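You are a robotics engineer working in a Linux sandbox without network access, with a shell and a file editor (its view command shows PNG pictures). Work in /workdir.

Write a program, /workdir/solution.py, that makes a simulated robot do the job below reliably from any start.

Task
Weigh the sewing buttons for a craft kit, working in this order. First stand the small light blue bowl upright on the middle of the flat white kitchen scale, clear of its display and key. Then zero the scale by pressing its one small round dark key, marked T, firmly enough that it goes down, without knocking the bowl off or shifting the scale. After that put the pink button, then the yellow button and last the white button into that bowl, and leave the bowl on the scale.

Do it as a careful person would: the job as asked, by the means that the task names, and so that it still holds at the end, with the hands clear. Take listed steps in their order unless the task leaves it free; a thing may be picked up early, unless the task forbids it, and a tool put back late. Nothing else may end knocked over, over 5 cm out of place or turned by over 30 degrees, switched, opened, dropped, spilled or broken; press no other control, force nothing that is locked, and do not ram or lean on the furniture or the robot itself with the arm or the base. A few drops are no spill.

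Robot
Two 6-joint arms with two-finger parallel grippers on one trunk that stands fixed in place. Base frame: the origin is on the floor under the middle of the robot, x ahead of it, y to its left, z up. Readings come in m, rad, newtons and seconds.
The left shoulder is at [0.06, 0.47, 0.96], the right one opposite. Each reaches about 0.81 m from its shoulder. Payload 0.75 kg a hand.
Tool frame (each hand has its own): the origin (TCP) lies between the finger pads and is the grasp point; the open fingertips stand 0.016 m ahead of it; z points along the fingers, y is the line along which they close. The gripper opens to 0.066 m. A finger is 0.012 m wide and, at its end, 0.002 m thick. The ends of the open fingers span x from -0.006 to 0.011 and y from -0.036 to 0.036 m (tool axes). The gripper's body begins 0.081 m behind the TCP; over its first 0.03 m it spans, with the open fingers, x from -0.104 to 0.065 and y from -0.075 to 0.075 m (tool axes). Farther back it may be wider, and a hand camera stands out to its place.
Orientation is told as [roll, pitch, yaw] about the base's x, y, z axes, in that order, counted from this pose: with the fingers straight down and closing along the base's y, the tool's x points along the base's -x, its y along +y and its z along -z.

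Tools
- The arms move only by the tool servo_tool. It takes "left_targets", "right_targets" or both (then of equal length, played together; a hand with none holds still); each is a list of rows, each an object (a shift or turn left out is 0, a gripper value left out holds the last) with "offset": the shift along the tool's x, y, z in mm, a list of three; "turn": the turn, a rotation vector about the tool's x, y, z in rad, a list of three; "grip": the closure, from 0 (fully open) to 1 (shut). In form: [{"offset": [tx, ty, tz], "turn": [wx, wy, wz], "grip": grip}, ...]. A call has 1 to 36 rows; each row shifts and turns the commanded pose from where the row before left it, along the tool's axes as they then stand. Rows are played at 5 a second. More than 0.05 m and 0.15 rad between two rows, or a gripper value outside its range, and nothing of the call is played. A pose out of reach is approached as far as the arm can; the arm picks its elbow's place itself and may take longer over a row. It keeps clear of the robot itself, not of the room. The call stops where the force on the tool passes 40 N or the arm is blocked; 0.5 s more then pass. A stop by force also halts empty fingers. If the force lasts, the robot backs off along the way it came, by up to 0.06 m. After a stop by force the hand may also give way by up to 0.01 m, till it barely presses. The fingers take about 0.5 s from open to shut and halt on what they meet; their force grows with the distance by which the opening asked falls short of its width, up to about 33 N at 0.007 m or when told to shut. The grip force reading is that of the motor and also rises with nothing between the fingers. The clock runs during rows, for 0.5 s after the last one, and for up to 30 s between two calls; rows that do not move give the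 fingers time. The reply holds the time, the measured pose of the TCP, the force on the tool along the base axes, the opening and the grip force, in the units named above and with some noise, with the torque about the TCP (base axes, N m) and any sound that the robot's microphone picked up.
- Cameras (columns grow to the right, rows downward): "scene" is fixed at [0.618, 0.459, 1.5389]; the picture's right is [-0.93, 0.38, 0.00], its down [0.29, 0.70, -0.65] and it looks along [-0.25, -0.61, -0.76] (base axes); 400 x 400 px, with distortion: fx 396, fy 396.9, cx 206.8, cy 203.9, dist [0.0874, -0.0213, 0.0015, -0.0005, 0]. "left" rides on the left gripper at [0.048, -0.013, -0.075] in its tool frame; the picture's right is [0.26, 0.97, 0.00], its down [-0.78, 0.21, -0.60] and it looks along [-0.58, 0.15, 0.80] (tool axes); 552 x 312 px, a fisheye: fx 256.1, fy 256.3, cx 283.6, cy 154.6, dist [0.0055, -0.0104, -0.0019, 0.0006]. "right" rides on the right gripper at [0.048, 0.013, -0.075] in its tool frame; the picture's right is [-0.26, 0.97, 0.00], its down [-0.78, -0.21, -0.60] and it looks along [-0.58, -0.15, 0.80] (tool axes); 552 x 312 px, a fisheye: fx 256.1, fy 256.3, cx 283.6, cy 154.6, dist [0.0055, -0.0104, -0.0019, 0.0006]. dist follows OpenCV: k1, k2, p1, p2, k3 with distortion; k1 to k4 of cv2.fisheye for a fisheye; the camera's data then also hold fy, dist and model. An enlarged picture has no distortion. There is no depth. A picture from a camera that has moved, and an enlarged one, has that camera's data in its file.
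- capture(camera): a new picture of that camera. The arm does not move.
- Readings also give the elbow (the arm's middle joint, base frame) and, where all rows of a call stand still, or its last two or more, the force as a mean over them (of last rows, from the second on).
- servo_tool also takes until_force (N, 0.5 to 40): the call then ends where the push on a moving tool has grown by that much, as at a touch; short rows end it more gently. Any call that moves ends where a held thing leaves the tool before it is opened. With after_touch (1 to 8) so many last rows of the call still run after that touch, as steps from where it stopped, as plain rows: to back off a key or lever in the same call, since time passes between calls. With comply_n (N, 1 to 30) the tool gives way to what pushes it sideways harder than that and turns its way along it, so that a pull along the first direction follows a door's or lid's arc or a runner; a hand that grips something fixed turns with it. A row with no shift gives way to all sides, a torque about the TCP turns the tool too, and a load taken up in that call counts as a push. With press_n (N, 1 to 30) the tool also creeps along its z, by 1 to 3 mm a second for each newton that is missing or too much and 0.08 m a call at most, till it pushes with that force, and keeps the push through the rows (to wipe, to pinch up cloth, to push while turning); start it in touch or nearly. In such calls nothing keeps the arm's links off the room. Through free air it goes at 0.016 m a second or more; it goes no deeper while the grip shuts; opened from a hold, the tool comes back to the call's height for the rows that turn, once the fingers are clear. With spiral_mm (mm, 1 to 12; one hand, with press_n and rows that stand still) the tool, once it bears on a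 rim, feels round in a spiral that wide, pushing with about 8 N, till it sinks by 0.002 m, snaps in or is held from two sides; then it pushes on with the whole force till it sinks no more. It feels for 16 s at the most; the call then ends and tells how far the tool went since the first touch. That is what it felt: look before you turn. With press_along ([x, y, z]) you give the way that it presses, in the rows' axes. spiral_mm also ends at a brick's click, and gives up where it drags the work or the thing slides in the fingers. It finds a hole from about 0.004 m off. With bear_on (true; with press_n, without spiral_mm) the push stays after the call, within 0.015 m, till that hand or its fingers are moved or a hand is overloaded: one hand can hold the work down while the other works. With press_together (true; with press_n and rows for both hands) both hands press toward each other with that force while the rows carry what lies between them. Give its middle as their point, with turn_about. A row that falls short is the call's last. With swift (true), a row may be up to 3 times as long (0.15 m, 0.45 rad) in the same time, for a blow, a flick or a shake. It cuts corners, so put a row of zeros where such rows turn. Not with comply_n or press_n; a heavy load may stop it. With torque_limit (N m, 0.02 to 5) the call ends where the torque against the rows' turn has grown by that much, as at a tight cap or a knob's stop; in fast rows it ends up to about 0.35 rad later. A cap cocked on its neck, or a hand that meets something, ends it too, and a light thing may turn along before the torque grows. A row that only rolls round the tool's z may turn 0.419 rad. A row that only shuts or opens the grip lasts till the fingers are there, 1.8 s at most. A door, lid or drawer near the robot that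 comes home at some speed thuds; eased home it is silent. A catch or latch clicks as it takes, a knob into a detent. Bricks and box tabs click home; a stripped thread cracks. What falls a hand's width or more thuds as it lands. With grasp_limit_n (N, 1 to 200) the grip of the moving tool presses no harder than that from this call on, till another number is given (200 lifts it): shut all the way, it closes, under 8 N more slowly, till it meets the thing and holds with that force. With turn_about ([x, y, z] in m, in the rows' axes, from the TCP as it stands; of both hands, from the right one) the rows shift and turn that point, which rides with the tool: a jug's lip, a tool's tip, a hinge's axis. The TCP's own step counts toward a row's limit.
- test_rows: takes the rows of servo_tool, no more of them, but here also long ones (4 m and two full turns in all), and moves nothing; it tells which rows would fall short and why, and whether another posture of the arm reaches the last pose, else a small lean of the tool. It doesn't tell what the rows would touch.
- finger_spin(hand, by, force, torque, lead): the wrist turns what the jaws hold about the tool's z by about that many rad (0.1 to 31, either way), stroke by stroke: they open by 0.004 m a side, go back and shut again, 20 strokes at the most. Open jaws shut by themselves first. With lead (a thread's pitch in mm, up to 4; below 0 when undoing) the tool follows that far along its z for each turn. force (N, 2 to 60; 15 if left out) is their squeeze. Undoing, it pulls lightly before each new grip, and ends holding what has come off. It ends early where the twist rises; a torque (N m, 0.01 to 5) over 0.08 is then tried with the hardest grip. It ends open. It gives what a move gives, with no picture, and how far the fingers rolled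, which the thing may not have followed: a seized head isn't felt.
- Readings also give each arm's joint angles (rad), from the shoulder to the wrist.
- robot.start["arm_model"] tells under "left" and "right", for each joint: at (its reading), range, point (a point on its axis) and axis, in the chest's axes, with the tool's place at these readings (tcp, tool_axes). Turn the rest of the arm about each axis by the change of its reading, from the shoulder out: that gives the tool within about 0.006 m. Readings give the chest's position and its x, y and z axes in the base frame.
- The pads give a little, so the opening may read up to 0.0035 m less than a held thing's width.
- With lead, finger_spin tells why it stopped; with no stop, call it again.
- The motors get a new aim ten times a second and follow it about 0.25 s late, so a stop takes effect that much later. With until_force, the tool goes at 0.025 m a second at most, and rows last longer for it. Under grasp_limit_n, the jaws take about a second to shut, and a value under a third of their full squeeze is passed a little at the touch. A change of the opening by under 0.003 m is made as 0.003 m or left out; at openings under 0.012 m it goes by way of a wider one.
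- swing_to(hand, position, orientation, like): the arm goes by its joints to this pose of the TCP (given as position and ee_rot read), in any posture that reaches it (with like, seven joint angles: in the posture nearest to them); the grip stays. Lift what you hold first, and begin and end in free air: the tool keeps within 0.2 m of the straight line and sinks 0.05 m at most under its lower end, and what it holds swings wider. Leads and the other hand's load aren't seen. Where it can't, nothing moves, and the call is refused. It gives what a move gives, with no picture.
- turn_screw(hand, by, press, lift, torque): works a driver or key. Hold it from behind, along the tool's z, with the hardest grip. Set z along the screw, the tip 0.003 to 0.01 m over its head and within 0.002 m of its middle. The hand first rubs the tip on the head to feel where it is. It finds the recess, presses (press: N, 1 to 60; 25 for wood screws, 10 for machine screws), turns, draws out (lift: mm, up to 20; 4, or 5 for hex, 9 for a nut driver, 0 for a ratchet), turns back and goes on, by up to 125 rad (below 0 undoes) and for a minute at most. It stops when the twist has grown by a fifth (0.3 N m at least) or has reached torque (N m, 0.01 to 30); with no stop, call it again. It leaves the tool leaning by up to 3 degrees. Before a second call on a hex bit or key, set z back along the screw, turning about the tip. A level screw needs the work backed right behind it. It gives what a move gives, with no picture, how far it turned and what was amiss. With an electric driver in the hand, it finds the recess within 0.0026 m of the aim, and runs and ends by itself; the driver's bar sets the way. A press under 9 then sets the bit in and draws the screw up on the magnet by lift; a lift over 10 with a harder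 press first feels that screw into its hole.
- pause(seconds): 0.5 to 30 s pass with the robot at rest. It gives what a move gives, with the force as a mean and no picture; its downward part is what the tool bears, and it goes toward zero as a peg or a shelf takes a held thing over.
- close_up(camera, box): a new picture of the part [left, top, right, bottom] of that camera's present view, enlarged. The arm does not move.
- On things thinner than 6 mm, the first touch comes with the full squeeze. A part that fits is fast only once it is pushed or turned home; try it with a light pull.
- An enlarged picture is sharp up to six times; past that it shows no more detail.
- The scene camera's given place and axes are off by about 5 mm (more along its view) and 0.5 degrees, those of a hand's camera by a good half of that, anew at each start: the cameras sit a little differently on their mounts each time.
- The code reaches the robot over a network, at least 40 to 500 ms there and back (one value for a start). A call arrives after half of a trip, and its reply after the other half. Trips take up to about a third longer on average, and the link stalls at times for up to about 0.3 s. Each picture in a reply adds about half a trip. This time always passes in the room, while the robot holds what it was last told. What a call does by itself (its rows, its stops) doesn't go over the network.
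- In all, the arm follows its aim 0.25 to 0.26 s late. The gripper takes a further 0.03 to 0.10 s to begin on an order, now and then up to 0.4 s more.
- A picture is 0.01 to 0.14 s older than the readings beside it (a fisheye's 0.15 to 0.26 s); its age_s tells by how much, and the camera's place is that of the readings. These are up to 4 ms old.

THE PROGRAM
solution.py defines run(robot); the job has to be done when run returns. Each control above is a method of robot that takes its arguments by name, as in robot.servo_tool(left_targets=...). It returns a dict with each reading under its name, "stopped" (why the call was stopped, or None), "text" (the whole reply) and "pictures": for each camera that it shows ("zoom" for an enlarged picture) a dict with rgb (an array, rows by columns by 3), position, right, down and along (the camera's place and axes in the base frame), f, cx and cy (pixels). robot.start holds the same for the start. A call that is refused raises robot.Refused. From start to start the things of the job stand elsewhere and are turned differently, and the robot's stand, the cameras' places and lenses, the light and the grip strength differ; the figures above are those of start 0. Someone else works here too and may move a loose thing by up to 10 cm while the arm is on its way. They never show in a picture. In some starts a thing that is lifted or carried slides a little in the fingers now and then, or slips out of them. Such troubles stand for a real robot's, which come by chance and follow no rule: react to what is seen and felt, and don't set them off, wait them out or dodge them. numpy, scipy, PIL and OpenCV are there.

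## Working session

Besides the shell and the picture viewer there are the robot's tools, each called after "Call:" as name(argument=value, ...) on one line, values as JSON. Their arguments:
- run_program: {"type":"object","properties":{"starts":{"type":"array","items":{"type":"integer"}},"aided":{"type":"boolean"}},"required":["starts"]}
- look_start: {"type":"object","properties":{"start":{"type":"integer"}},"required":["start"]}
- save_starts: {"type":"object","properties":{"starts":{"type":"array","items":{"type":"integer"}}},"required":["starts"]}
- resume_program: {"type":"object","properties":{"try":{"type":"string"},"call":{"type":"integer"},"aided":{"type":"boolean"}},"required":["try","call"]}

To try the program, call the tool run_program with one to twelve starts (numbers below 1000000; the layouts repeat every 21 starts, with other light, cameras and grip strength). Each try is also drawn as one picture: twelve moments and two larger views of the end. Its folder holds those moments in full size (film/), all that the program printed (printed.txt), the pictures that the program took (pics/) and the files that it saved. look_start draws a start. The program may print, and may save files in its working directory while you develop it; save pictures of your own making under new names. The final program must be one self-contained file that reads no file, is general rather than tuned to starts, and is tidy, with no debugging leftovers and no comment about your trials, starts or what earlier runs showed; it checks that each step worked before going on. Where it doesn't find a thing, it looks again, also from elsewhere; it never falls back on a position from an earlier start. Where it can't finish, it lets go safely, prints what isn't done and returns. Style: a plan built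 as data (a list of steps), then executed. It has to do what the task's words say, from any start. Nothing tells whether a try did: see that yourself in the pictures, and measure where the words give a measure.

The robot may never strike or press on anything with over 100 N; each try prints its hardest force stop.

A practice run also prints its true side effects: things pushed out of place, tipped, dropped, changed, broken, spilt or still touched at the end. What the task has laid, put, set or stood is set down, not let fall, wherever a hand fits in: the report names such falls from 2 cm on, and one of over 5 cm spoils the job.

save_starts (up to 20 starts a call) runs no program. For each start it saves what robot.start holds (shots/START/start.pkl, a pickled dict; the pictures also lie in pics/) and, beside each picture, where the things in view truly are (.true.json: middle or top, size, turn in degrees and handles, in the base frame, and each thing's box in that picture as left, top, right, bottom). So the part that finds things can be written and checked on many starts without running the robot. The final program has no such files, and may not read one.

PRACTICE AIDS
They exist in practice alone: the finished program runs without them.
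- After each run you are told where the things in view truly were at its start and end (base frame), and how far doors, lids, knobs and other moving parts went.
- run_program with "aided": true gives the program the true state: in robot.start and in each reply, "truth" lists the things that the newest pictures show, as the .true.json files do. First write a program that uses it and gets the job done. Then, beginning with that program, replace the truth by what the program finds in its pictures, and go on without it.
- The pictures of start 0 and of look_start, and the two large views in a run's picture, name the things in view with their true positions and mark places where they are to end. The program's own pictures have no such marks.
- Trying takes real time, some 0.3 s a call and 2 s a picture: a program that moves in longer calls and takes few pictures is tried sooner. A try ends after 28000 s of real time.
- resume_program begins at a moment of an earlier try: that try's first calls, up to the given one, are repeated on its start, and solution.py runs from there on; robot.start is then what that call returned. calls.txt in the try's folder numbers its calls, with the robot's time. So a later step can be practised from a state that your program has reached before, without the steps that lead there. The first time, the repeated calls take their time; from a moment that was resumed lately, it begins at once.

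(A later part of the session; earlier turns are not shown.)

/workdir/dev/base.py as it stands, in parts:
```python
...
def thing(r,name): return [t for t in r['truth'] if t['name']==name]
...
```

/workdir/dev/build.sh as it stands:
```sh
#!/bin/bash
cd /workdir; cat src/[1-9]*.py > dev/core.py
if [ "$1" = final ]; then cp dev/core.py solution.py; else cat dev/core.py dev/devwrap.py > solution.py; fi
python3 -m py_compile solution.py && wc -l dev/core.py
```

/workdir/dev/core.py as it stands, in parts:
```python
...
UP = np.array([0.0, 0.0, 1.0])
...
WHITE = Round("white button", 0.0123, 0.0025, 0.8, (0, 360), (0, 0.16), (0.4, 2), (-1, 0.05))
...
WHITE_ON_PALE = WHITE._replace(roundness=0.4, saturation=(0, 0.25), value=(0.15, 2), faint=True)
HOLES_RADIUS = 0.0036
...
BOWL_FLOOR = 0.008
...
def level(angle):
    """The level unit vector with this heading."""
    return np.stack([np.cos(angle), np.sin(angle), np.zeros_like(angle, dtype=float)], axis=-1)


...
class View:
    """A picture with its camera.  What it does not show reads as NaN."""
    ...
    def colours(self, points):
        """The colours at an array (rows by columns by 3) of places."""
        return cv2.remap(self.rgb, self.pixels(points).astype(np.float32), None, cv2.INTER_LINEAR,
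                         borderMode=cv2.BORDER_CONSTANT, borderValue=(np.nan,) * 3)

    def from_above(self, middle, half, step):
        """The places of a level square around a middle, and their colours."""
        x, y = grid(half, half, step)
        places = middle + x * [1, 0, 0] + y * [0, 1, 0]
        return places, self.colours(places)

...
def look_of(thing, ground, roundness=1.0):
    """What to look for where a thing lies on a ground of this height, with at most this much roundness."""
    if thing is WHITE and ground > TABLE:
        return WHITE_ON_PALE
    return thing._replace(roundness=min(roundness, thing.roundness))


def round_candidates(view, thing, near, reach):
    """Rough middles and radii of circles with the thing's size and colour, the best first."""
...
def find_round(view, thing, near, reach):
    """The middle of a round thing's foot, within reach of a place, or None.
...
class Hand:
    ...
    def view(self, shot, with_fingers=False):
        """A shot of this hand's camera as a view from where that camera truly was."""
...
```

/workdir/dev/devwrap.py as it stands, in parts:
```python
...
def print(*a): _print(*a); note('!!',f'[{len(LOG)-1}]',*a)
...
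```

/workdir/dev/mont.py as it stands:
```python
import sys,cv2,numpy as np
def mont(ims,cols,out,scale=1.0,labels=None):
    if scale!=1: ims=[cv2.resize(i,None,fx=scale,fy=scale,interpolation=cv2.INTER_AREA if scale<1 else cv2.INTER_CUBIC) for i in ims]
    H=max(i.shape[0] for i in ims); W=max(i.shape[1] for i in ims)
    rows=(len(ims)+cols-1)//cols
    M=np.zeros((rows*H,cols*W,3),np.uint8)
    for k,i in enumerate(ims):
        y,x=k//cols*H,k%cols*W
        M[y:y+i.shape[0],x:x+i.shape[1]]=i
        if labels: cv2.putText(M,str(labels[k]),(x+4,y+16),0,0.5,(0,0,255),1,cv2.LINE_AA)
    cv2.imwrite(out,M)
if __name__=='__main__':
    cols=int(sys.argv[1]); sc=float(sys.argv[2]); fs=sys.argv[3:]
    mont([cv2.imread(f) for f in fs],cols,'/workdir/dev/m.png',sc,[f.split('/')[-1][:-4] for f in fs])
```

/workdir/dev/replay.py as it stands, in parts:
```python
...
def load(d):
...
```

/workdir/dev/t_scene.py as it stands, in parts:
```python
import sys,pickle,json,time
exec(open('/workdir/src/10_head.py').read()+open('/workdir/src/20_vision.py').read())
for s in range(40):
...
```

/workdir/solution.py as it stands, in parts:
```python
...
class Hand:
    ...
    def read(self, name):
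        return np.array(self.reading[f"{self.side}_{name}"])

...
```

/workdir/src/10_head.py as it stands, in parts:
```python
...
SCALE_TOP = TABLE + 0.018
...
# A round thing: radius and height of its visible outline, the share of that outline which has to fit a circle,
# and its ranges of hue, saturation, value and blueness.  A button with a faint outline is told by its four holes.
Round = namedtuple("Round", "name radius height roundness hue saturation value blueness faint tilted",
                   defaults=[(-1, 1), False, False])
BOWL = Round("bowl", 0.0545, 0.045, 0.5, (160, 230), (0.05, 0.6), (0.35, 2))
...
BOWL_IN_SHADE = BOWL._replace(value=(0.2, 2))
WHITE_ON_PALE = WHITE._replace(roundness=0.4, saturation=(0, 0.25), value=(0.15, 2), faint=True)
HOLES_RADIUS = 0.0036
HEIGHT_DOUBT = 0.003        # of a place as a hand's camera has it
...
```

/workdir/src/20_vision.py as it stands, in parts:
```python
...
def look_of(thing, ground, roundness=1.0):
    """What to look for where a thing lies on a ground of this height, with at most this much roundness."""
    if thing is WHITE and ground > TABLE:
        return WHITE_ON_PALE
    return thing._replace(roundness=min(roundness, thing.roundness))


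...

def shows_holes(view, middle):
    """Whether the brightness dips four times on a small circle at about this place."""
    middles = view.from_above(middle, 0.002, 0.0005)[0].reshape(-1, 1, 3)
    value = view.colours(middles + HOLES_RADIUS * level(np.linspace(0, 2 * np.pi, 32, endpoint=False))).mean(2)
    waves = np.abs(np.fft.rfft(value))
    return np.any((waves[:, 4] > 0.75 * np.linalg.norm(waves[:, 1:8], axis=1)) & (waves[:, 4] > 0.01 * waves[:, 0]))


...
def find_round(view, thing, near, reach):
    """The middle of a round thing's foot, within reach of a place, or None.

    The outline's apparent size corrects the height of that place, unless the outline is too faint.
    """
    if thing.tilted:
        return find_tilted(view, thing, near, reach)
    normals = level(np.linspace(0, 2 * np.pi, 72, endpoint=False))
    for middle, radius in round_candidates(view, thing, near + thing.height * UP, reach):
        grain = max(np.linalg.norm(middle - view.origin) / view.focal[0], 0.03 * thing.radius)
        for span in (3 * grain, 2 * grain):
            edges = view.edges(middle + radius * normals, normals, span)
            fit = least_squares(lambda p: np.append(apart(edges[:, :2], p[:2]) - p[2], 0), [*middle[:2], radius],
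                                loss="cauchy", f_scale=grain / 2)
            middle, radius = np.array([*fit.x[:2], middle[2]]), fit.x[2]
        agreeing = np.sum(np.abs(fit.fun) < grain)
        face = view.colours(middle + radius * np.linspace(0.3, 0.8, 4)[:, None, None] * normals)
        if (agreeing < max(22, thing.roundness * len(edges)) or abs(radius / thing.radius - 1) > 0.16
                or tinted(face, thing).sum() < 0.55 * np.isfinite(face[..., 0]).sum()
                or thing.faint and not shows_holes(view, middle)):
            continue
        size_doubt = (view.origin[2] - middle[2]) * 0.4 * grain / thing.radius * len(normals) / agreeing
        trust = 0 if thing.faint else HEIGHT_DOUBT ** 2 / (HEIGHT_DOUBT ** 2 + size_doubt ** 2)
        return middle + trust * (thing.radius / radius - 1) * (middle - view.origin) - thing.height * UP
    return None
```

Call:
run_program(starts=[66,67,68,69,70,71,72,73,74,75,76], aided=true)

```text
start 66: the program ran to its end; ended at 314 s after 158 calls; force stops 0; side effects: none; picture: runs/028_start66/film.png
truly, at the start (base frame, m): small bowl middle [0.642, -0.195, 0.783], turned -142.0 degrees; kitchen scale pan top [0.529, 0.034, 0.778], turned -45.0 degrees; kitchen scale tare button middle [0.494, -0.078, 0.779], slid to -0.0 (shut 0.0, open 0.002); button middle [0.441, 0.282, 0.762], turned -152.0 degrees; button middle [0.404, 0.1, 0.762], turned 119.0 degrees; button middle [0.353, 0.042, 0.762], turned -94.0 degrees; light green florist tape middle [0.53, 0.318, 0.766], turned -45.0 degrees; kitchen scale middle [0.516, 0.021, 0.769], turned -45.0 degrees; florist wire middle [0.611, 0.322, 0.761]; florist wire middle [0.626, 0.307, 0.761]; crepe leaf middle [0.654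, 0.23, 0.762], its own corners [[0.63, 0.192, 0.763], [0.686, 0.24, 0.764], [0.667, 0.261, 0.763], [0.614, 0.211, 0.763]], 100% lying open; florist wire middle [0.641, 0.292, 0.761]; crepe leaf middle [0.689, 0.195, 0.762], its own corners [[0.669, 0.155, 0.763], [0.721, 0.208, 0.764], [0.7, 0.227, 0.763], [0.651, 0.172, 0.763]], 100% lying open; gift note middle [0.622, 0.41, 0.761], its own corners [[0.61, 0.359, 0.76], [0.673, 0.423, 0.76], [0.634, 0.462, 0.76], [0.571, 0.398, 0.76]], 100% lying open; crepe petal middle [0.718, 0.12, 0.761], its own corners [[0.709, 0.093, 0.762], [0.742, 0.117, 0.762], [0.72, 0.144, 0.762], [0.69, 0.117, 0.761]], 100% lying open
truly, at the end (base frame, m): small bowl middle [0.53, 0.032, 0.801], turned -121.0 degrees; kitchen scale pan top [0.529, 0.034, 0.778], turned -45.0 degrees; kitchen scale tare button middle [0.494, -0.078, 0.779], slid to -0.0 (shut 0.0, open 0.002); button middle [0.538, 0.03, 0.787], turned -169.0 degrees; button middle [0.535, 0.027, 0.791], turned 121.0 degrees; button middle [0.535, 0.031, 0.795], turned -82.0 degrees; light green florist tape middle [0.53, 0.318, 0.766], turned -45.0 degrees; gift note middle [0.622, 0.41, 0.761], its own corners [[0.61, 0.359, 0.76], [0.673, 0.423, 0.76], [0.634, 0.462, 0.76], [0.571, 0.398, 0.76]], 100% lying open; florist wire middle [0.611, 0.322, 0.761]; florist wire middle [0.626, 0.307, 0.761]; florist wire middle [0.641, 0.292, 0.761]
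truly, parts that move: kitchen scale tare button slides from 0 (shut) to 2 (open) mm: -0 at the start, -0 to 2 on the way, -0 at the end
done

start 67: the program ran to its end; ended at 332 s after 173 calls; force stops 0; side effects: none; picture: runs/028_start67/film.png
truly, at the start (base frame, m): small bowl middle [0.641, -0.23, 0.783], turned -28.0 degrees; kitchen scale pan top [0.529, -0.037, 0.778], turned -45.0 degrees; kitchen scale tare button middle [0.494, -0.149, 0.779], slid to -0.0 (shut 0.0, open 0.002); button middle [0.452, 0.19, 0.762], turned -174.0 degrees; button middle [0.351, 0.107, 0.762], turned -36.0 degrees; button middle [0.332, 0.052, 0.762], turned 46.0 degrees; kitchen scale middle [0.516, -0.049, 0.769], turned -45.0 degrees; light green florist tape middle [0.53, 0.247, 0.766], turned -45.0 degrees; florist wire middle [0.612, 0.251, 0.761]; florist wire middle [0.626, 0.236, 0.761]; crepe leaf middle [0.654, 0.159, 0.762], its own corners [[0.63, 0.121, 0.763], [0.686, 0.169, 0.764], [0.667, 0.19, 0.763], [0.614, 0.14, 0.763]], 100% lying open; florist wire middle [0.641, 0.221, 0.761]; crepe leaf middle [0.689, 0.124, 0.762], its own corners [[0.669, 0.084, 0.763], [0.721, 0.137, 0.764], [0.7, 0.156, 0.763], [0.651, 0.101, 0.763]], 100% lying open; gift note middle [0.622, 0.339, 0.761], its own corners [[0.61, 0.288, 0.76], [0.674, 0.352, 0.76], [0.635, 0.391, 0.76], [0.571, 0.327, 0.76]], 100% lying open; crepe petal middle [0.718, 0.049, 0.761], its own corners [[0.709, 0.022, 0.762], [0.742, 0.046, 0.762], [0.72, 0.073, 0.762], [0.69, 0.046, 0.761]], 100% lying open
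truly, at the end (base frame, m): small bowl middle [0.528, -0.035, 0.801], turned 3.0 degrees; kitchen scale pan top [0.529, -0.037, 0.778], turned -45.0 degrees; kitchen scale tare button middle [0.494, -0.149, 0.779], slid to -0.0 (shut 0.0, open 0.002); button middle [0.535, -0.042, 0.787], turned -178.0 degrees; button middle [0.54, -0.045, 0.791], turned -48.0 degrees; button middle [0.541, -0.048, 0.795], turned 55.0 degrees; light green florist tape middle [0.53, 0.247, 0.766], turned -45.0 degrees; gift note middle [0.622, 0.339, 0.761], its own corners [[0.61, 0.288, 0.76], [0.674, 0.352, 0.76], [0.635, 0.391, 0.76], [0.571, 0.327, 0.76]], 100% lying open; florist wire middle [0.612, 0.251, 0.761]
truly, parts that move: kitchen scale tare button slides from 0 (shut) to 2 (open) mm: -0 at the start, -0 to 2 on the way, -0 at the end
put the yellow button into the bowl: the yellow button has been moved
done

start 68: the program ran to its end; ended at 298 s after 175 calls; force stops 0; side effects: none; picture: runs/028_start68/film.png
truly, at the start (base frame, m): small bowl middle [0.673, -0.228, 0.783], turned -96.0 degrees; kitchen scale pan top [0.529, 0.034, 0.778], turned -45.0 degrees; kitchen scale tare button middle [0.494, -0.078, 0.779], slid to -0.0 (shut 0.0, open 0.002); button middle [0.456, 0.23, 0.762], turned -123.0 degrees; button middle [0.374, 0.134, 0.762], turned -92.0 degrees; button middle [0.315, 0.089, 0.762], turned -40.0 degrees; kitchen scale middle [0.516, 0.021, 0.769], turned -45.0 degrees
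truly, at the end (base frame, m): small bowl middle [0.528, 0.036, 0.801], turned -69.0 degrees; kitchen scale pan top [0.529, 0.034, 0.778], turned -45.0 degrees; kitchen scale tare button middle [0.494, -0.078, 0.779], slid to -0.0 (shut 0.0, open 0.002); button middle [0.535, 0.036, 0.787], turned -135.0 degrees; button middle [0.535, 0.033, 0.791], turned -95.0 degrees; button middle [0.536, 0.031, 0.795], turned -27.0 degrees; light green florist tape middle [0.53, 0.318, 0.766], turned -45.0 degrees; gift note middle [0.622, 0.41, 0.761], its own corners [[0.61, 0.359, 0.76], [0.673, 0.423, 0.76], [0.634, 0.462, 0.76], [0.571, 0.398, 0.76]], 100% lying open; florist wire middle [0.611, 0.322, 0.761]; florist wire middle [0.626, 0.307, 0.761]; florist wire middle [0.641, 0.292, 0.761]
truly, parts that move: kitchen scale tare button slides from 0 (shut) to 2 (open) mm: -0 at the start, -0 to 2 on the way, -0 at the end
put the yellow button into the bowl: the yellow button has been moved
done

start 69: the program ran to its end; ended at 365 s after 211 calls; force stops 0; side effects: none; picture: runs/028_start69/film.png
truly, at the start (base frame, m): small bowl middle [0.653, -0.186, 0.783], turned -178.0 degrees; kitchen scale pan top [0.529, 0.034, 0.778], turned -45.0 degrees; kitchen scale tare button middle [0.494, -0.078, 0.779], slid to -0.0 (shut 0.0, open 0.002); button middle [0.483, 0.272, 0.762], turned -49.0 degrees; button middle [0.488, 0.167, 0.762], turned 58.0 degrees; button middle [0.286, 0.104, 0.762], turned -28.0 degrees; kitchen scale middle [0.516, 0.021, 0.769], turned -45.0 degrees; light green florist tape middle [0.53, 0.318, 0.766], turned -45.0 degrees
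truly, at the end (base frame, m): small bowl middle [0.528, 0.037, 0.801], turned -159.0 degrees; kitchen scale pan top [0.529, 0.034, 0.778], turned -45.0 degrees; kitchen scale tare button middle [0.494, -0.078, 0.779], slid to -0.0 (shut 0.0, open 0.002); button middle [0.534, 0.033, 0.787], turned -68.0 degrees; button middle [0.53, 0.036, 0.791], turned 51.0 degrees; button middle [0.542, 0.029, 0.794], turned 14.0 degrees; light green florist tape middle [0.53, 0.318, 0.766], turned -45.0 degrees; gift note middle [0.622, 0.41, 0.761], its own corners [[0.61, 0.359, 0.76], [0.674, 0.422, 0.76], [0.635, 0.461, 0.76], [0.571, 0.398, 0.76]], 100% lying open; florist wire middle [0.612, 0.322, 0.761]; florist wire middle [0.626, 0.307, 0.761]; florist wire middle [0.641, 0.292, 0.761]
truly, parts that move: kitchen scale tare button slides from 0 (shut) to 2 (open) mm: -0 at the start, -0 to 2 on the way, -0 at the end
put the white button into the bowl: the white button does not show in the bowl
the white button is taken to be in the bowl: it left the hand there, and shows nowhere else
done

start 70: the program ran to its end; ended at 283 s after 163 calls; force stops 0; side effects: none; picture: runs/028_start70/film.png
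truly, at the start (base frame, m): small bowl middle [0.6, -0.229, 0.783], turned 139.0 degrees; kitchen scale pan top [0.529, -0.037, 0.778], turned -45.0 degrees; kitchen scale tare button middle [0.494, -0.149, 0.779], slid to -0.0 (shut 0.0, open 0.002); button middle [0.484, 0.097, 0.762], turned 59.0 degrees; button middle [0.409, 0.134, 0.762], turned -58.0 degrees; button middle [0.356, 0.095, 0.762], turned 3.0 degrees; kitchen scale middle [0.516, -0.049, 0.769], turned -45.0 degrees; light green florist tape middle [0.53, 0.247, 0.766], turned -45.0 degrees; florist wire middle [0.612, 0.251, 0.761]; florist wire middle [0.626, 0.236, 0.761]; crepe leaf middle [0.654, 0.159, 0.762], its own corners [[0.63, 0.121, 0.763], [0.686, 0.169, 0.764], [0.667, 0.19, 0.763], [0.614, 0.14, 0.763]], 100% lying open; florist wire middle [0.641, 0.221, 0.761]; crepe leaf middle [0.689, 0.124, 0.762], its own corners [[0.669, 0.084, 0.763], [0.721, 0.137, 0.764], [0.7, 0.156, 0.763], [0.651, 0.101, 0.763]], 100% lying open
truly, at the end (base frame, m): small bowl middle [0.532, -0.04, 0.801], turned 162.0 degrees; kitchen scale pan top [0.529, -0.037, 0.778], turned -45.0 degrees; kitchen scale tare button middle [0.494, -0.149, 0.779], slid to -0.0 (shut 0.0, open 0.002); button middle [0.543, -0.049, 0.787], turned 57.0 degrees; button middle [0.543, -0.051, 0.791], turned -70.0 degrees; button middle [0.541, -0.052, 0.795], turned 4.0 degrees; light green florist tape middle [0.53, 0.247, 0.766], turned -45.0 degrees; gift note middle [0.622, 0.339, 0.761], its own corners [[0.61, 0.288, 0.76], [0.674, 0.352, 0.76], [0.635, 0.391, 0.76], [0.571, 0.327, 0.76]], 100% lying open; florist wire middle [0.612, 0.251, 0.761]
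truly, parts that move: kitchen scale tare button slides from 0 (shut) to 2 (open) mm: -0 at the start, -0 to 2 on the way, -0 at the end
done

start 71: the program ran to its end; ended at 323 s after 189 calls; force stops 0; side effects: none; picture: runs/028_start71/film.png
truly, at the start (base frame, m): small bowl middle [0.654, -0.156, 0.783], turned -65.0 degrees; kitchen scale pan top [0.529, -0.037, 0.778], turned -45.0 degrees; kitchen scale tare button middle [0.494, -0.149, 0.779], slid to -0.0 (shut 0.0, open 0.002); button middle [0.477, 0.187, 0.762], turned -31.0 degrees; button middle [0.398, 0.093, 0.762], turned -12.0 degrees; button middle [0.393, 0.044, 0.762], turned -79.0 degrees; kitchen scale middle [0.516, -0.049, 0.769], turned -45.0 degrees; light green florist tape middle [0.53, 0.247, 0.766], turned -45.0 degrees; florist wire middle [0.612, 0.251, 0.761]; crepe leaf middle [0.654, 0.159, 0.762], its own corners [[0.63, 0.121, 0.763], [0.686, 0.169, 0.764], [0.667, 0.19, 0.763], [0.614, 0.14, 0.763]], 100% lying open; florist wire middle [0.626, 0.236, 0.761]; florist wire middle [0.641, 0.221, 0.761]; crepe leaf middle [0.689, 0.124, 0.762], its own corners [[0.669, 0.084, 0.763], [0.721, 0.137, 0.764], [0.7, 0.156, 0.763], [0.651, 0.101, 0.763]], 100% lying open
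truly, at the end (base frame, m): small bowl middle [0.535, -0.034, 0.801], turned -51.0 degrees; kitchen scale pan top [0.529, -0.037, 0.778], turned -45.0 degrees; kitchen scale tare button middle [0.494, -0.149, 0.779], slid to -0.0 (shut 0.0, open 0.002); button middle [0.542, -0.042, 0.791], turned 2.0 degrees; button middle [0.547, -0.045, 0.795], turned -73.0 degrees; light green florist tape middle [0.53, 0.247, 0.766], turned -45.0 degrees; florist wire middle [0.612, 0.251, 0.761]
truly, parts that move: kitchen scale tare button slides from 0 (shut) to 2 (open) mm: -0 at the start, -0 to 2 on the way, -0 at the end
put the yellow button into the bowl: the yellow button has been moved
done

start 72: the program ran to its end; ended at 262 s after 176 calls; force stops 0; side effects: none; picture: runs/028_start72/film.png
truly, at the start (base frame, m): small bowl middle [0.67, -0.21, 0.783], turned 96.0 degrees; kitchen scale pan top [0.529, 0.034, 0.778], turned -45.0 degrees; kitchen scale tare button middle [0.494, -0.078, 0.779], slid to -0.0 (shut 0.0, open 0.002); button middle [0.513, 0.192, 0.762], turned -156.0 degrees; button middle [0.391, 0.21, 0.762], turned -82.0 degrees; button middle [0.358, 0.132, 0.762], turned 170.0 degrees; kitchen scale middle [0.516, 0.021, 0.769], turned -45.0 degrees
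truly, at the end (base frame, m): small bowl middle [0.53, 0.036, 0.801], turned 111.0 degrees; kitchen scale pan top [0.529, 0.034, 0.778], turned -45.0 degrees; kitchen scale tare button middle [0.494, -0.078, 0.779], slid to -0.0 (shut 0.0, open 0.002); button middle [0.536, 0.03, 0.787], turned -170.0 degrees; button middle [0.537, 0.029, 0.791], turned -88.0 degrees; button middle [0.542, 0.028, 0.795], turned 176.0 degrees; light green florist tape middle [0.53, 0.318, 0.766], turned -45.0 degrees; gift note middle [0.622, 0.41, 0.761], its own corners [[0.61, 0.359, 0.76], [0.674, 0.422, 0.76], [0.635, 0.461, 0.76], [0.571, 0.398, 0.76]], 100% lying open; florist wire middle [0.612, 0.322, 0.761]; florist wire middle [0.626, 0.307, 0.761]; florist wire middle [0.641, 0.292, 0.761]
truly, parts that move: kitchen scale tare button slides from 0 (shut) to 2 (open) mm: -0 at the start, -0 to 2 on the way, -0 at the end
done

start 73: the program ran to its end; ended at 487 s after 226 calls; force stops 0; side effects: none; picture: runs/028_start73/film.png
truly, at the start (base frame, m): small bowl middle [0.687, -0.231, 0.783], turned -85.0 degrees; kitchen scale pan top [0.529, -0.037, 0.778], turned -45.0 degrees; kitchen scale tare button middle [0.494, -0.149, 0.779], slid to -0.0 (shut 0.0, open 0.002); button middle [0.484, 0.141, 0.762], turned -159.0 degrees; button middle [0.385, 0.117, 0.762], turned 35.0 degrees; button middle [0.328, 0.096, 0.762], turned 78.0 degrees; light green florist tape middle [0.53, 0.247, 0.766], turned -45.0 degrees; kitchen scale middle [0.516, -0.049, 0.769], turned -45.0 degrees; florist wire middle [0.612, 0.251, 0.761]; florist wire middle [0.626, 0.236, 0.761]; crepe leaf middle [0.654, 0.159, 0.762], its own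 corners [[0.63, 0.121, 0.763], [0.686, 0.169, 0.764], [0.667, 0.19, 0.763], [0.614, 0.14, 0.763]], 100% lying open; florist wire middle [0.641, 0.221, 0.761]
truly, at the end (base frame, m): small bowl middle [0.53, -0.038, 0.801], turned -69.0 degrees; kitchen scale pan top [0.529, -0.037, 0.778], turned -45.0 degrees; kitchen scale tare button middle [0.494, -0.149, 0.779], slid to -0.0 (shut 0.0, open 0.002); button middle [0.534, -0.045, 0.787], turned -166.0 degrees; button middle [0.541, -0.047, 0.791], turned 33.0 degrees; button middle [0.541, -0.049, 0.795], turned 84.0 degrees; gift note middle [0.622, 0.339, 0.761], its own corners [[0.61, 0.288, 0.76], [0.674, 0.352, 0.76], [0.635, 0.391, 0.76], [0.571, 0.327, 0.76]], 100% lying open; light green florist tape middle [0.53, 0.247, 0.766], turned -45.0 degrees; florist wire middle [0.612, 0.251, 0.761]
truly, parts that move: kitchen scale tare button slides from 0 (shut) to 2 (open) mm: -0 at the start, -0 to 2 on the way, -0 at the end
put the pink button into the bowl: the pink button has been moved
put the white button into the bowl: the white button does not show in the bowl
the white button is taken to be in the bowl: it left the hand there, and shows nowhere else
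done

start 74: the program ran to its end; ended at 298 s after 178 calls; force stops 0; side effects: none; picture: runs/028_start74/film.png
truly, at the start (base frame, m): small bowl middle [0.691, -0.243, 0.783], turned -139.0 degrees; kitchen scale pan top [0.529, -0.037, 0.778], turned -45.0 degrees; kitchen scale tare button middle [0.494, -0.149, 0.779], slid to -0.0 (shut 0.0, open 0.002); button middle [0.45, 0.194, 0.762], turned -36.0 degrees; button middle [0.334, 0.101, 0.762], turned -43.0 degrees; button middle [0.343, 0.006, 0.762], turned -71.0 degrees; light green florist tape middle [0.53, 0.247, 0.766], turned -45.0 degrees; kitchen scale middle [0.516, -0.049, 0.769], turned -45.0 degrees; florist wire middle [0.612, 0.251, 0.761]; florist wire middle [0.626, 0.236, 0.761]; crepe leaf middle [0.654, 0.159, 0.762], its own corners [[0.63, 0.121, 0.763], [0.686, 0.169, 0.764], [0.667, 0.19, 0.763], [0.614, 0.14, 0.763]], 100% lying open; florist wire middle [0.641, 0.221, 0.761]; crepe leaf middle [0.689, 0.124, 0.762], its own corners [[0.669, 0.084, 0.763], [0.721, 0.137, 0.764], [0.7, 0.156, 0.763], [0.651, 0.101, 0.763]], 100% lying open; gift note middle [0.622, 0.339, 0.761], its own corners [[0.61, 0.288, 0.76], [0.674, 0.352, 0.76], [0.635, 0.391, 0.76], [0.571, 0.327, 0.76]], 100% lying open
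truly, at the end (base frame, m): small bowl middle [0.533, -0.035, 0.801], turned -125.0 degrees; kitchen scale pan top [0.529, -0.037, 0.778], turned -45.0 degrees; kitchen scale tare button middle [0.494, -0.149, 0.779], slid to -0.0 (shut 0.0, open 0.002); button middle [0.537, -0.041, 0.787], turned -47.0 degrees; button middle [0.545, -0.045, 0.791], turned -39.0 degrees; button middle [0.546, -0.051, 0.795], turned -57.0 degrees; gift note middle [0.622, 0.339, 0.761], its own corners [[0.61, 0.288, 0.76], [0.674, 0.352, 0.76], [0.635, 0.391, 0.76], [0.571, 0.327, 0.76]], 100% lying open; light green florist tape middle [0.53, 0.247, 0.766], turned -45.0 degrees; florist wire middle [0.612, 0.251, 0.761]
truly, parts that move: kitchen scale tare button slides from 0 (shut) to 2 (open) mm: -0 at the start, -0 to 2 on the way, -0 at the end
put the white button into the bowl: the white button does not show in the bowl
done

start 75: the program ran to its end; ended at 259 s after 174 calls; force stops 0; side effects: none; picture: runs/028_start75/film.png
truly, at the start (base frame, m): small bowl middle [0.484, -0.177, 0.783], turned -58.0 degrees; kitchen scale pan top [0.448, 0.0, 0.778], turned -90.0 degrees; kitchen scale tare button middle [0.344, -0.055, 0.779], slid to -0.0 (shut 0.0, open 0.002); button middle [0.52, 0.194, 0.762], turned -67.0 degrees; button middle [0.413, 0.185, 0.762], turned 78.0 degrees; button middle [0.369, 0.214, 0.762], turned 97.0 degrees; kitchen scale middle [0.43, 0.0, 0.769], turned -90.0 degrees; crepe petal middle [0.604, -0.138, 0.761], its own corners [[0.591, -0.163, 0.762], [0.627, -0.146, 0.762], [0.61, -0.114, 0.762], [0.576, -0.135, 0.762]], 100% lying open; light green florist tape middle [0.65, 0.2, 0.766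], turned -90.0 degrees; crepe petal middle [0.628, -0.208, 0.762], its own corners [[0.608, -0.228, 0.762], [0.648, -0.222, 0.761], [0.641, -0.188, 0.761], [0.602, -0.197, 0.762]], 100% lying open; crepe petal middle [0.642, -0.073, 0.761], its own corners [[0.617, -0.086, 0.762], [0.657, -0.092, 0.762], [0.661, -0.057, 0.762], [0.62, -0.055, 0.761]], 100% lying open; crepe petal middle [0.617, -0.268, 0.761], its own corners [[0.591, -0.279, 0.762], [0.631, -0.289, 0.762], [0.637, -0.253, 0.762], [0.596, -0.248, 0.761]], 100% lying open; crepe leaf middle [0.675, 0.0, 0.762], its own corners [[0.632, -0.014, 0.763], [0.706, -0.013, 0.764], [0.705, 0.015, 0.763], [0.632, 0.011, 0.763]], 100% lying open; crepe leaf middle [0.675, 0.05, 0.762], its own corners [[0.631, 0.04, 0.763], [0.705, 0.034, 0.764], [0.706, 0.063, 0.763], [0.633, 0.065, 0.763]], 100% lying open
truly, at the end (base frame, m): small bowl middle [0.45, -0.004, 0.801], turned -42.0 degrees; kitchen scale pan top [0.448, 0.0, 0.778], turned -90.0 degrees; kitchen scale tare button middle [0.344, -0.055, 0.779], slid to -0.0 (shut 0.0, open 0.002); button middle [0.456, -0.014, 0.787], turned -87.0 degrees; button middle [0.452, -0.009, 0.791], turned 70.0 degrees; button middle [0.455, -0.011, 0.795], turned 88.0 degrees; crepe petal middle [0.617, -0.268, 0.761], its own corners [[0.591, -0.279, 0.762], [0.631, -0.289, 0.762], [0.637, -0.253, 0.762], [0.596, -0.248, 0.761]], 100% lying open
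truly, parts that move: kitchen scale tare button slides from 0 (shut) to 2 (open) mm: -0 at the start, -0 to 2 on the way, -0 at the end
done

start 76: the program ran to its end; ended at 247 s after 162 calls; force stops 0; side effects: none; picture: runs/028_start76/film.png
truly, at the start (base frame, m): small bowl middle [0.704, -0.178, 0.783], turned -122.0 degrees; kitchen scale pan top [0.529, -0.037, 0.778], turned -45.0 degrees; kitchen scale tare button middle [0.494, -0.149, 0.779], slid to -0.0 (shut 0.0, open 0.002); button middle [0.453, 0.094, 0.762], turned 7.0 degrees; button middle [0.378, 0.146, 0.762], turned 32.0 degrees; button middle [0.322, 0.009, 0.762], turned -174.0 degrees; light green florist tape middle [0.53, 0.247, 0.766], turned -45.0 degrees; kitchen scale middle [0.516, -0.049, 0.769], turned -45.0 degrees; florist wire middle [0.612, 0.251, 0.761]; florist wire middle [0.626, 0.236, 0.761]; crepe leaf middle [0.654, 0.159, 0.762], its own corners [[0.63, 0.121, 0.763], [0.686, 0.169, 0.764], [0.667, 0.19, 0.763], [0.614, 0.14, 0.763]], 100% lying open; florist wire middle [0.641, 0.221, 0.761]; crepe leaf middle [0.689, 0.124, 0.762], its own corners [[0.669, 0.084, 0.763], [0.721, 0.137, 0.764], [0.7, 0.156, 0.763], [0.651, 0.101, 0.763]], 100% lying open; gift note middle [0.622, 0.339, 0.761], its own corners [[0.61, 0.288, 0.76], [0.674, 0.352, 0.76], [0.635, 0.391, 0.76], [0.571, 0.327, 0.76]], 100% lying open; crepe petal middle [0.718, 0.049, 0.761], its own corners [[0.709, 0.022, 0.762], [0.742, 0.046, 0.762], [0.72, 0.073, 0.762], [0.69, 0.046, 0.761]], 100% lying open
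truly, at the end (base frame, m): small bowl middle [0.53, -0.037, 0.801], turned -99.0 degrees; kitchen scale pan top [0.529, -0.037, 0.778], turned -45.0 degrees; kitchen scale tare button middle [0.494, -0.149, 0.779], slid to -0.0 (shut 0.0, open 0.002); button middle [0.538, -0.045, 0.787], turned 2.0 degrees; button middle [0.538, -0.048, 0.791], turned 30.0 degrees; button middle [0.541, -0.052, 0.795], turned -159.0 degrees; light green florist tape middle [0.53, 0.247, 0.766], turned -45.0 degrees; gift note middle [0.622, 0.339, 0.761], its own corners [[0.61, 0.288, 0.76], [0.674, 0.352, 0.76], [0.635, 0.391, 0.76], [0.571, 0.327, 0.76]], 100% lying open; florist wire middle [0.612, 0.251, 0.761]
truly, parts that move: kitchen scale tare button slides from 0 (shut) to 2 (open) mm: -0 at the start, -0 to 2 on the way, -0 at the end
done
```

```bash
cd /workdir && cat > dev/t_inb.py <<'E'
import sys,glob,pickle; sys.path.insert(0,'/workdir/dev')
from core import *
from mont import mont
ims=[];lab=[];n=0;ok=0
for d in sorted(sum((glob.glob(f'/workdir/runs/{a}*') for a in sys.argv[1:]),[])):
    LOG,KEEP=pickle.load(open(d+'/log.pkl','rb'))
    for k in KEEP:
        if k[0]!='inbowl': continue
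        if not any(f[0]=='find' and f[1]==k[1] and f[4]=='white button' and f[6]==0.035 for f in KEEP): continue
        j=k[1]
        v=View(list(LOG[j][2]['pictures'].values())[0],k[4]); v.origin,v.axes=k[2],k[3]
        floor=k[5]+(BOWL_FLOOR+0.004)*UP; t=look_of(WHITE,floor[2],0.45)
        n+=1
        if find_round(v,t,floor,0.035) is not None: ok+=1; continue
        cands=list(round_candidates(v,t,floor+t.height*UP,0.035))
        info=[]
        for m,r in cands[:2]:
            mids=v.from_above(m,0.004,0.0005)[0].reshape(-1,1,3)
            val=v.colours(mids+HOLES_RADIUS*level(np.linspace(0,2*np.pi,32,endpoint=False))).mean(2); w=np.abs(np.fft.rfft(val))
            q=w[:,4]/np.linalg.norm(w[:,1:8],axis=1)*(w[:,4]>0.01*w[:,0]); i=q.argmax()
            info.append((np.round((m-floor)[:2]*1000).tolist(),round(r*1000,1),round(float(q[i]),2),np.round((mids[i,0]-m)[:2]*1000,1).tolist()))
        print(d[-11:],j,info, 'nohole:',find_round(v,t._replace(faint=False),floor,0.035) is not None)
        im=v.from_above(floor+0.0025*UP,0.04,0.0004)[1]
        ims.append((np.clip(np.nan_to_num(im),0,1)*255).astype(np.uint8)[...,::-1].copy()); lab.append(d[-2:]+' '+str(j))
print(ok,'of',n)
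if ims: mont(ims,5,'/workdir/dev/m.png',1,lab)
E
python3 dev/t_inb.py 020 022 028 | sed 's/np.float64//g'
```

```text
022_start58 160 [([10.0, -8.0], (12.9), 0.75, [0.0, -1.0]), ([18.0, -27.0], (11.1), 0.37, [-2.5, 2.0])] nohole: True
022_start59 178 [] nohole: False
022_start59 215 [([7.0, 13.0], (11.1), 0.65, [4.0, 1.5]), ([30.0, -6.0], (11.1), 0.0, [-4.0, -4.0])] nohole: True
022_start59 221 [([8.0, 13.0], (11.1), 0.71, [0.5, 2.5]), ([30.0, -6.0], (11.1), 0.0, [-4.0, -4.0])] nohole: True
028_start69 160 [([16.0, -26.0], (11.1), 0.11, [-4.0, 0.0]), ([18.0, -10.0], (11.1), 0.29, [-1.5, -4.0])] nohole: True
028_start69 166 [([16.0, -26.0], (11.1), 0.11, [-4.0, 0.0]), ([18.0, -10.0], (11.1), 0.61, [-0.5, 0.5])] nohole: True
028_start73 171 [([14.0, -13.0], (12.9), 0.67, [-0.5, 0.0])] nohole: True
028_start73 177 [([14.0, -10.0], (12.3), 0.72, [-0.5, -0.5]), ([-7.0, 31.0], (12.3), 0.0, [-4.0, -4.0])] nohole: True
028_start74 169 [([13.0, -16.0], (12.3), 0.69, [-0.5, 0.0]), ([18.0, -28.0], (11.1), 0.34, [-4.0, 2.0])] nohole: True
25 of 34
```

View /workdir/dev/m.png

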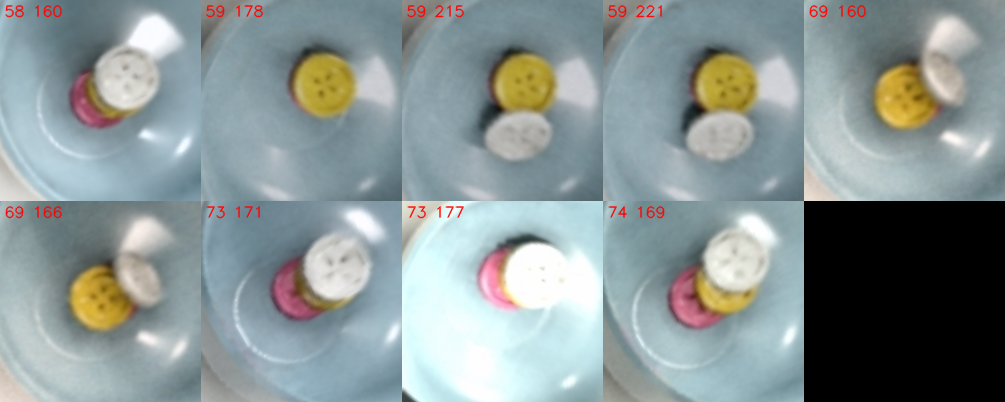

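```bash
cd /workdir && cat > dev/t_holes.py <<'E'
import sys,glob,pickle; sys.path.insert(0,'/workdir/dev')
import core
from core import *
from multiprocessing import Pool
cv2.setNumThreads(1)
def score(view,middle):
    mids=view.from_above(middle,0.002,0.0005)[0].reshape(-1,1,3)
    val=view.colours(mids+HOLES_RADIUS*level(np.linspace(0,2*np.pi,32,endpoint=False))).mean(2); w=np.abs(np.fft.rfft(val))
    return float(np.nanmax(np.nan_to_num(w[:,4]/np.linalg.norm(w[:,1:8],axis=1)*(w[:,4]>0.01*w[:,0]))))
def one(d):
    try: LOG,KEEP=pickle.load(open(d+'/log.pkl','rb'))
    except Exception: return []
    first=min([f[1] for f in KEEP if f[0]=='find' and f[4]=='white button'],default=1e9); out=[]
    for k in KEEP:
        if k[0]!='inbowl' or k[1]>=first or not LOG[k[1]][2].get('pictures'): continue
        v=View(list(LOG[k[1]][2]['pictures'].values())[0],k[4]); v.origin,v.axes=k[2],k[3]
        got=[]
        core.shows_holes=lambda view,m:(got.append(score(view,m)),False)[1]
        floor=k[5]+(BOWL_FLOOR+0.004)*UP
        find_round(v,WHITE_ON_PALE,floor,0.035); a=max(got,default=0); got.clear()
        find_round(v,WHITE_ON_PALE,k[5],0.13)
        out.append((a,max(got,default=0),d[-11:],k[1]))
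    return out
if __name__=='__main__':
    R=sum(Pool(2).map(one,sorted(sum((glob.glob(f'/workdir/runs/{a}*') for a in sys.argv[1:]),[]))),[])
    print(len(R),'views; in bowl:',[(round(r[0],2),r[2],r[3]) for r in sorted(R,reverse=True)[:6]])
    print('around:',[(round(r[1],2),r[2],r[3]) for r in sorted(R,key=lambda r:-r[1])[:8]])
E
time python3 dev/t_holes.py 016 017 018 019 020 022 028
```

```text
199 views; in bowl: [(0.16, '022_start59', 151), (0, '016_start21', 41), (0, '022_start63', 41), (0.0, '020_start42', 42), (0, '017_start30', 86), (0, '017_start29', 194)]
around: [(0.97, '016_start21', 41), (0.96, '022_start63', 41), (0.93, '020_start42', 42), (0.72, '017_start30', 86), (0.66, '017_start29', 194), (0.65, '017_start29', 138), (0.65, '019_start32', 207), (0.63, '016_start27', 112)]
real	0m21.855s
user	0m40.544s
sys	0m1.406s
```

```bash
cd /workdir && python3 - <<'E'
def sub(p,old,new):
    s=open(p).read(); assert s.count(old)==1,(p,old,s.count(old)); open(p,'w').write(s.replace(old,new))
p='src/10_head.py'
sub(p,'''# and its ranges of hue, saturation, value and blueness.  A button with a faint outline is told by its four holes.
Round = namedtuple("Round", "name radius height roundness hue saturation value blueness faint tilted",
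                   defaults=[(-1, 1), False, False])''','''# and its ranges of hue, saturation, value and blueness.  For a button with a faint outline: how plainly its four
# holes have to show.  And whether it is looked for as a button that does not lie flat.
Round = namedtuple("Round", "name radius height roundness hue saturation value blueness holes tilted",
                   defaults=[(-1, 1), 0, False])''')
sub(p,'''WHITE_ON_PALE = WHITE._replace(roundness=0.4, saturation=(0, 0.25), value=(0.15, 2), faint=True)
''','''WHITE_ON_SCALE = WHITE._replace(roundness=0.4, saturation=(0, 0.25), value=(0.15, 2), holes=0.75)
WHITE_IN_BOWL = WHITE_ON_SCALE._replace(holes=0.5)
''')
p='src/20_vision.py'
sub(p,'return WHITE_ON_PALE','return WHITE_IN_BOWL if ground > SCALE_TOP else WHITE_ON_SCALE')
sub(p,'''def shows_holes(view, middle):
    """Whether the brightness dips four times on a small circle at about this place."""''','''def shows_holes(view, middle, share):
    """Whether four dips make up this share of how the brightness varies on a small circle at about this place."""''')
sub(p,'waves[:, 4] > 0.75 * np','waves[:, 4] > share * np')
sub(p,'or thing.faint and not shows_holes(view, middle)','or thing.holes and not shows_holes(view, middle, thing.holes)')
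sub(p,'0 if thing.faint else','0 if thing.holes else')
sub('dev/t_inb.py','faint=False','holes=0')
E
dev/build.sh final; grep -n "faint\|ON_PALE" solution.py; awk 'length>120' solution.py; python3 dev/t_inb.py 020 022 028 | cut -c1-60
```

```text
1098 dev/core.py
35:# and its ranges of hue, saturation, value and blueness.  For a button with a faint outline: how plainly its four
356:    The outline's apparent size corrects the height of that place, unless the outline is too faint.
022_start59 178 [] nohole: False
028_start69 160 [([16.0, -26.0], np.float64(11.1), 0.11, [-4
32 of 34
```

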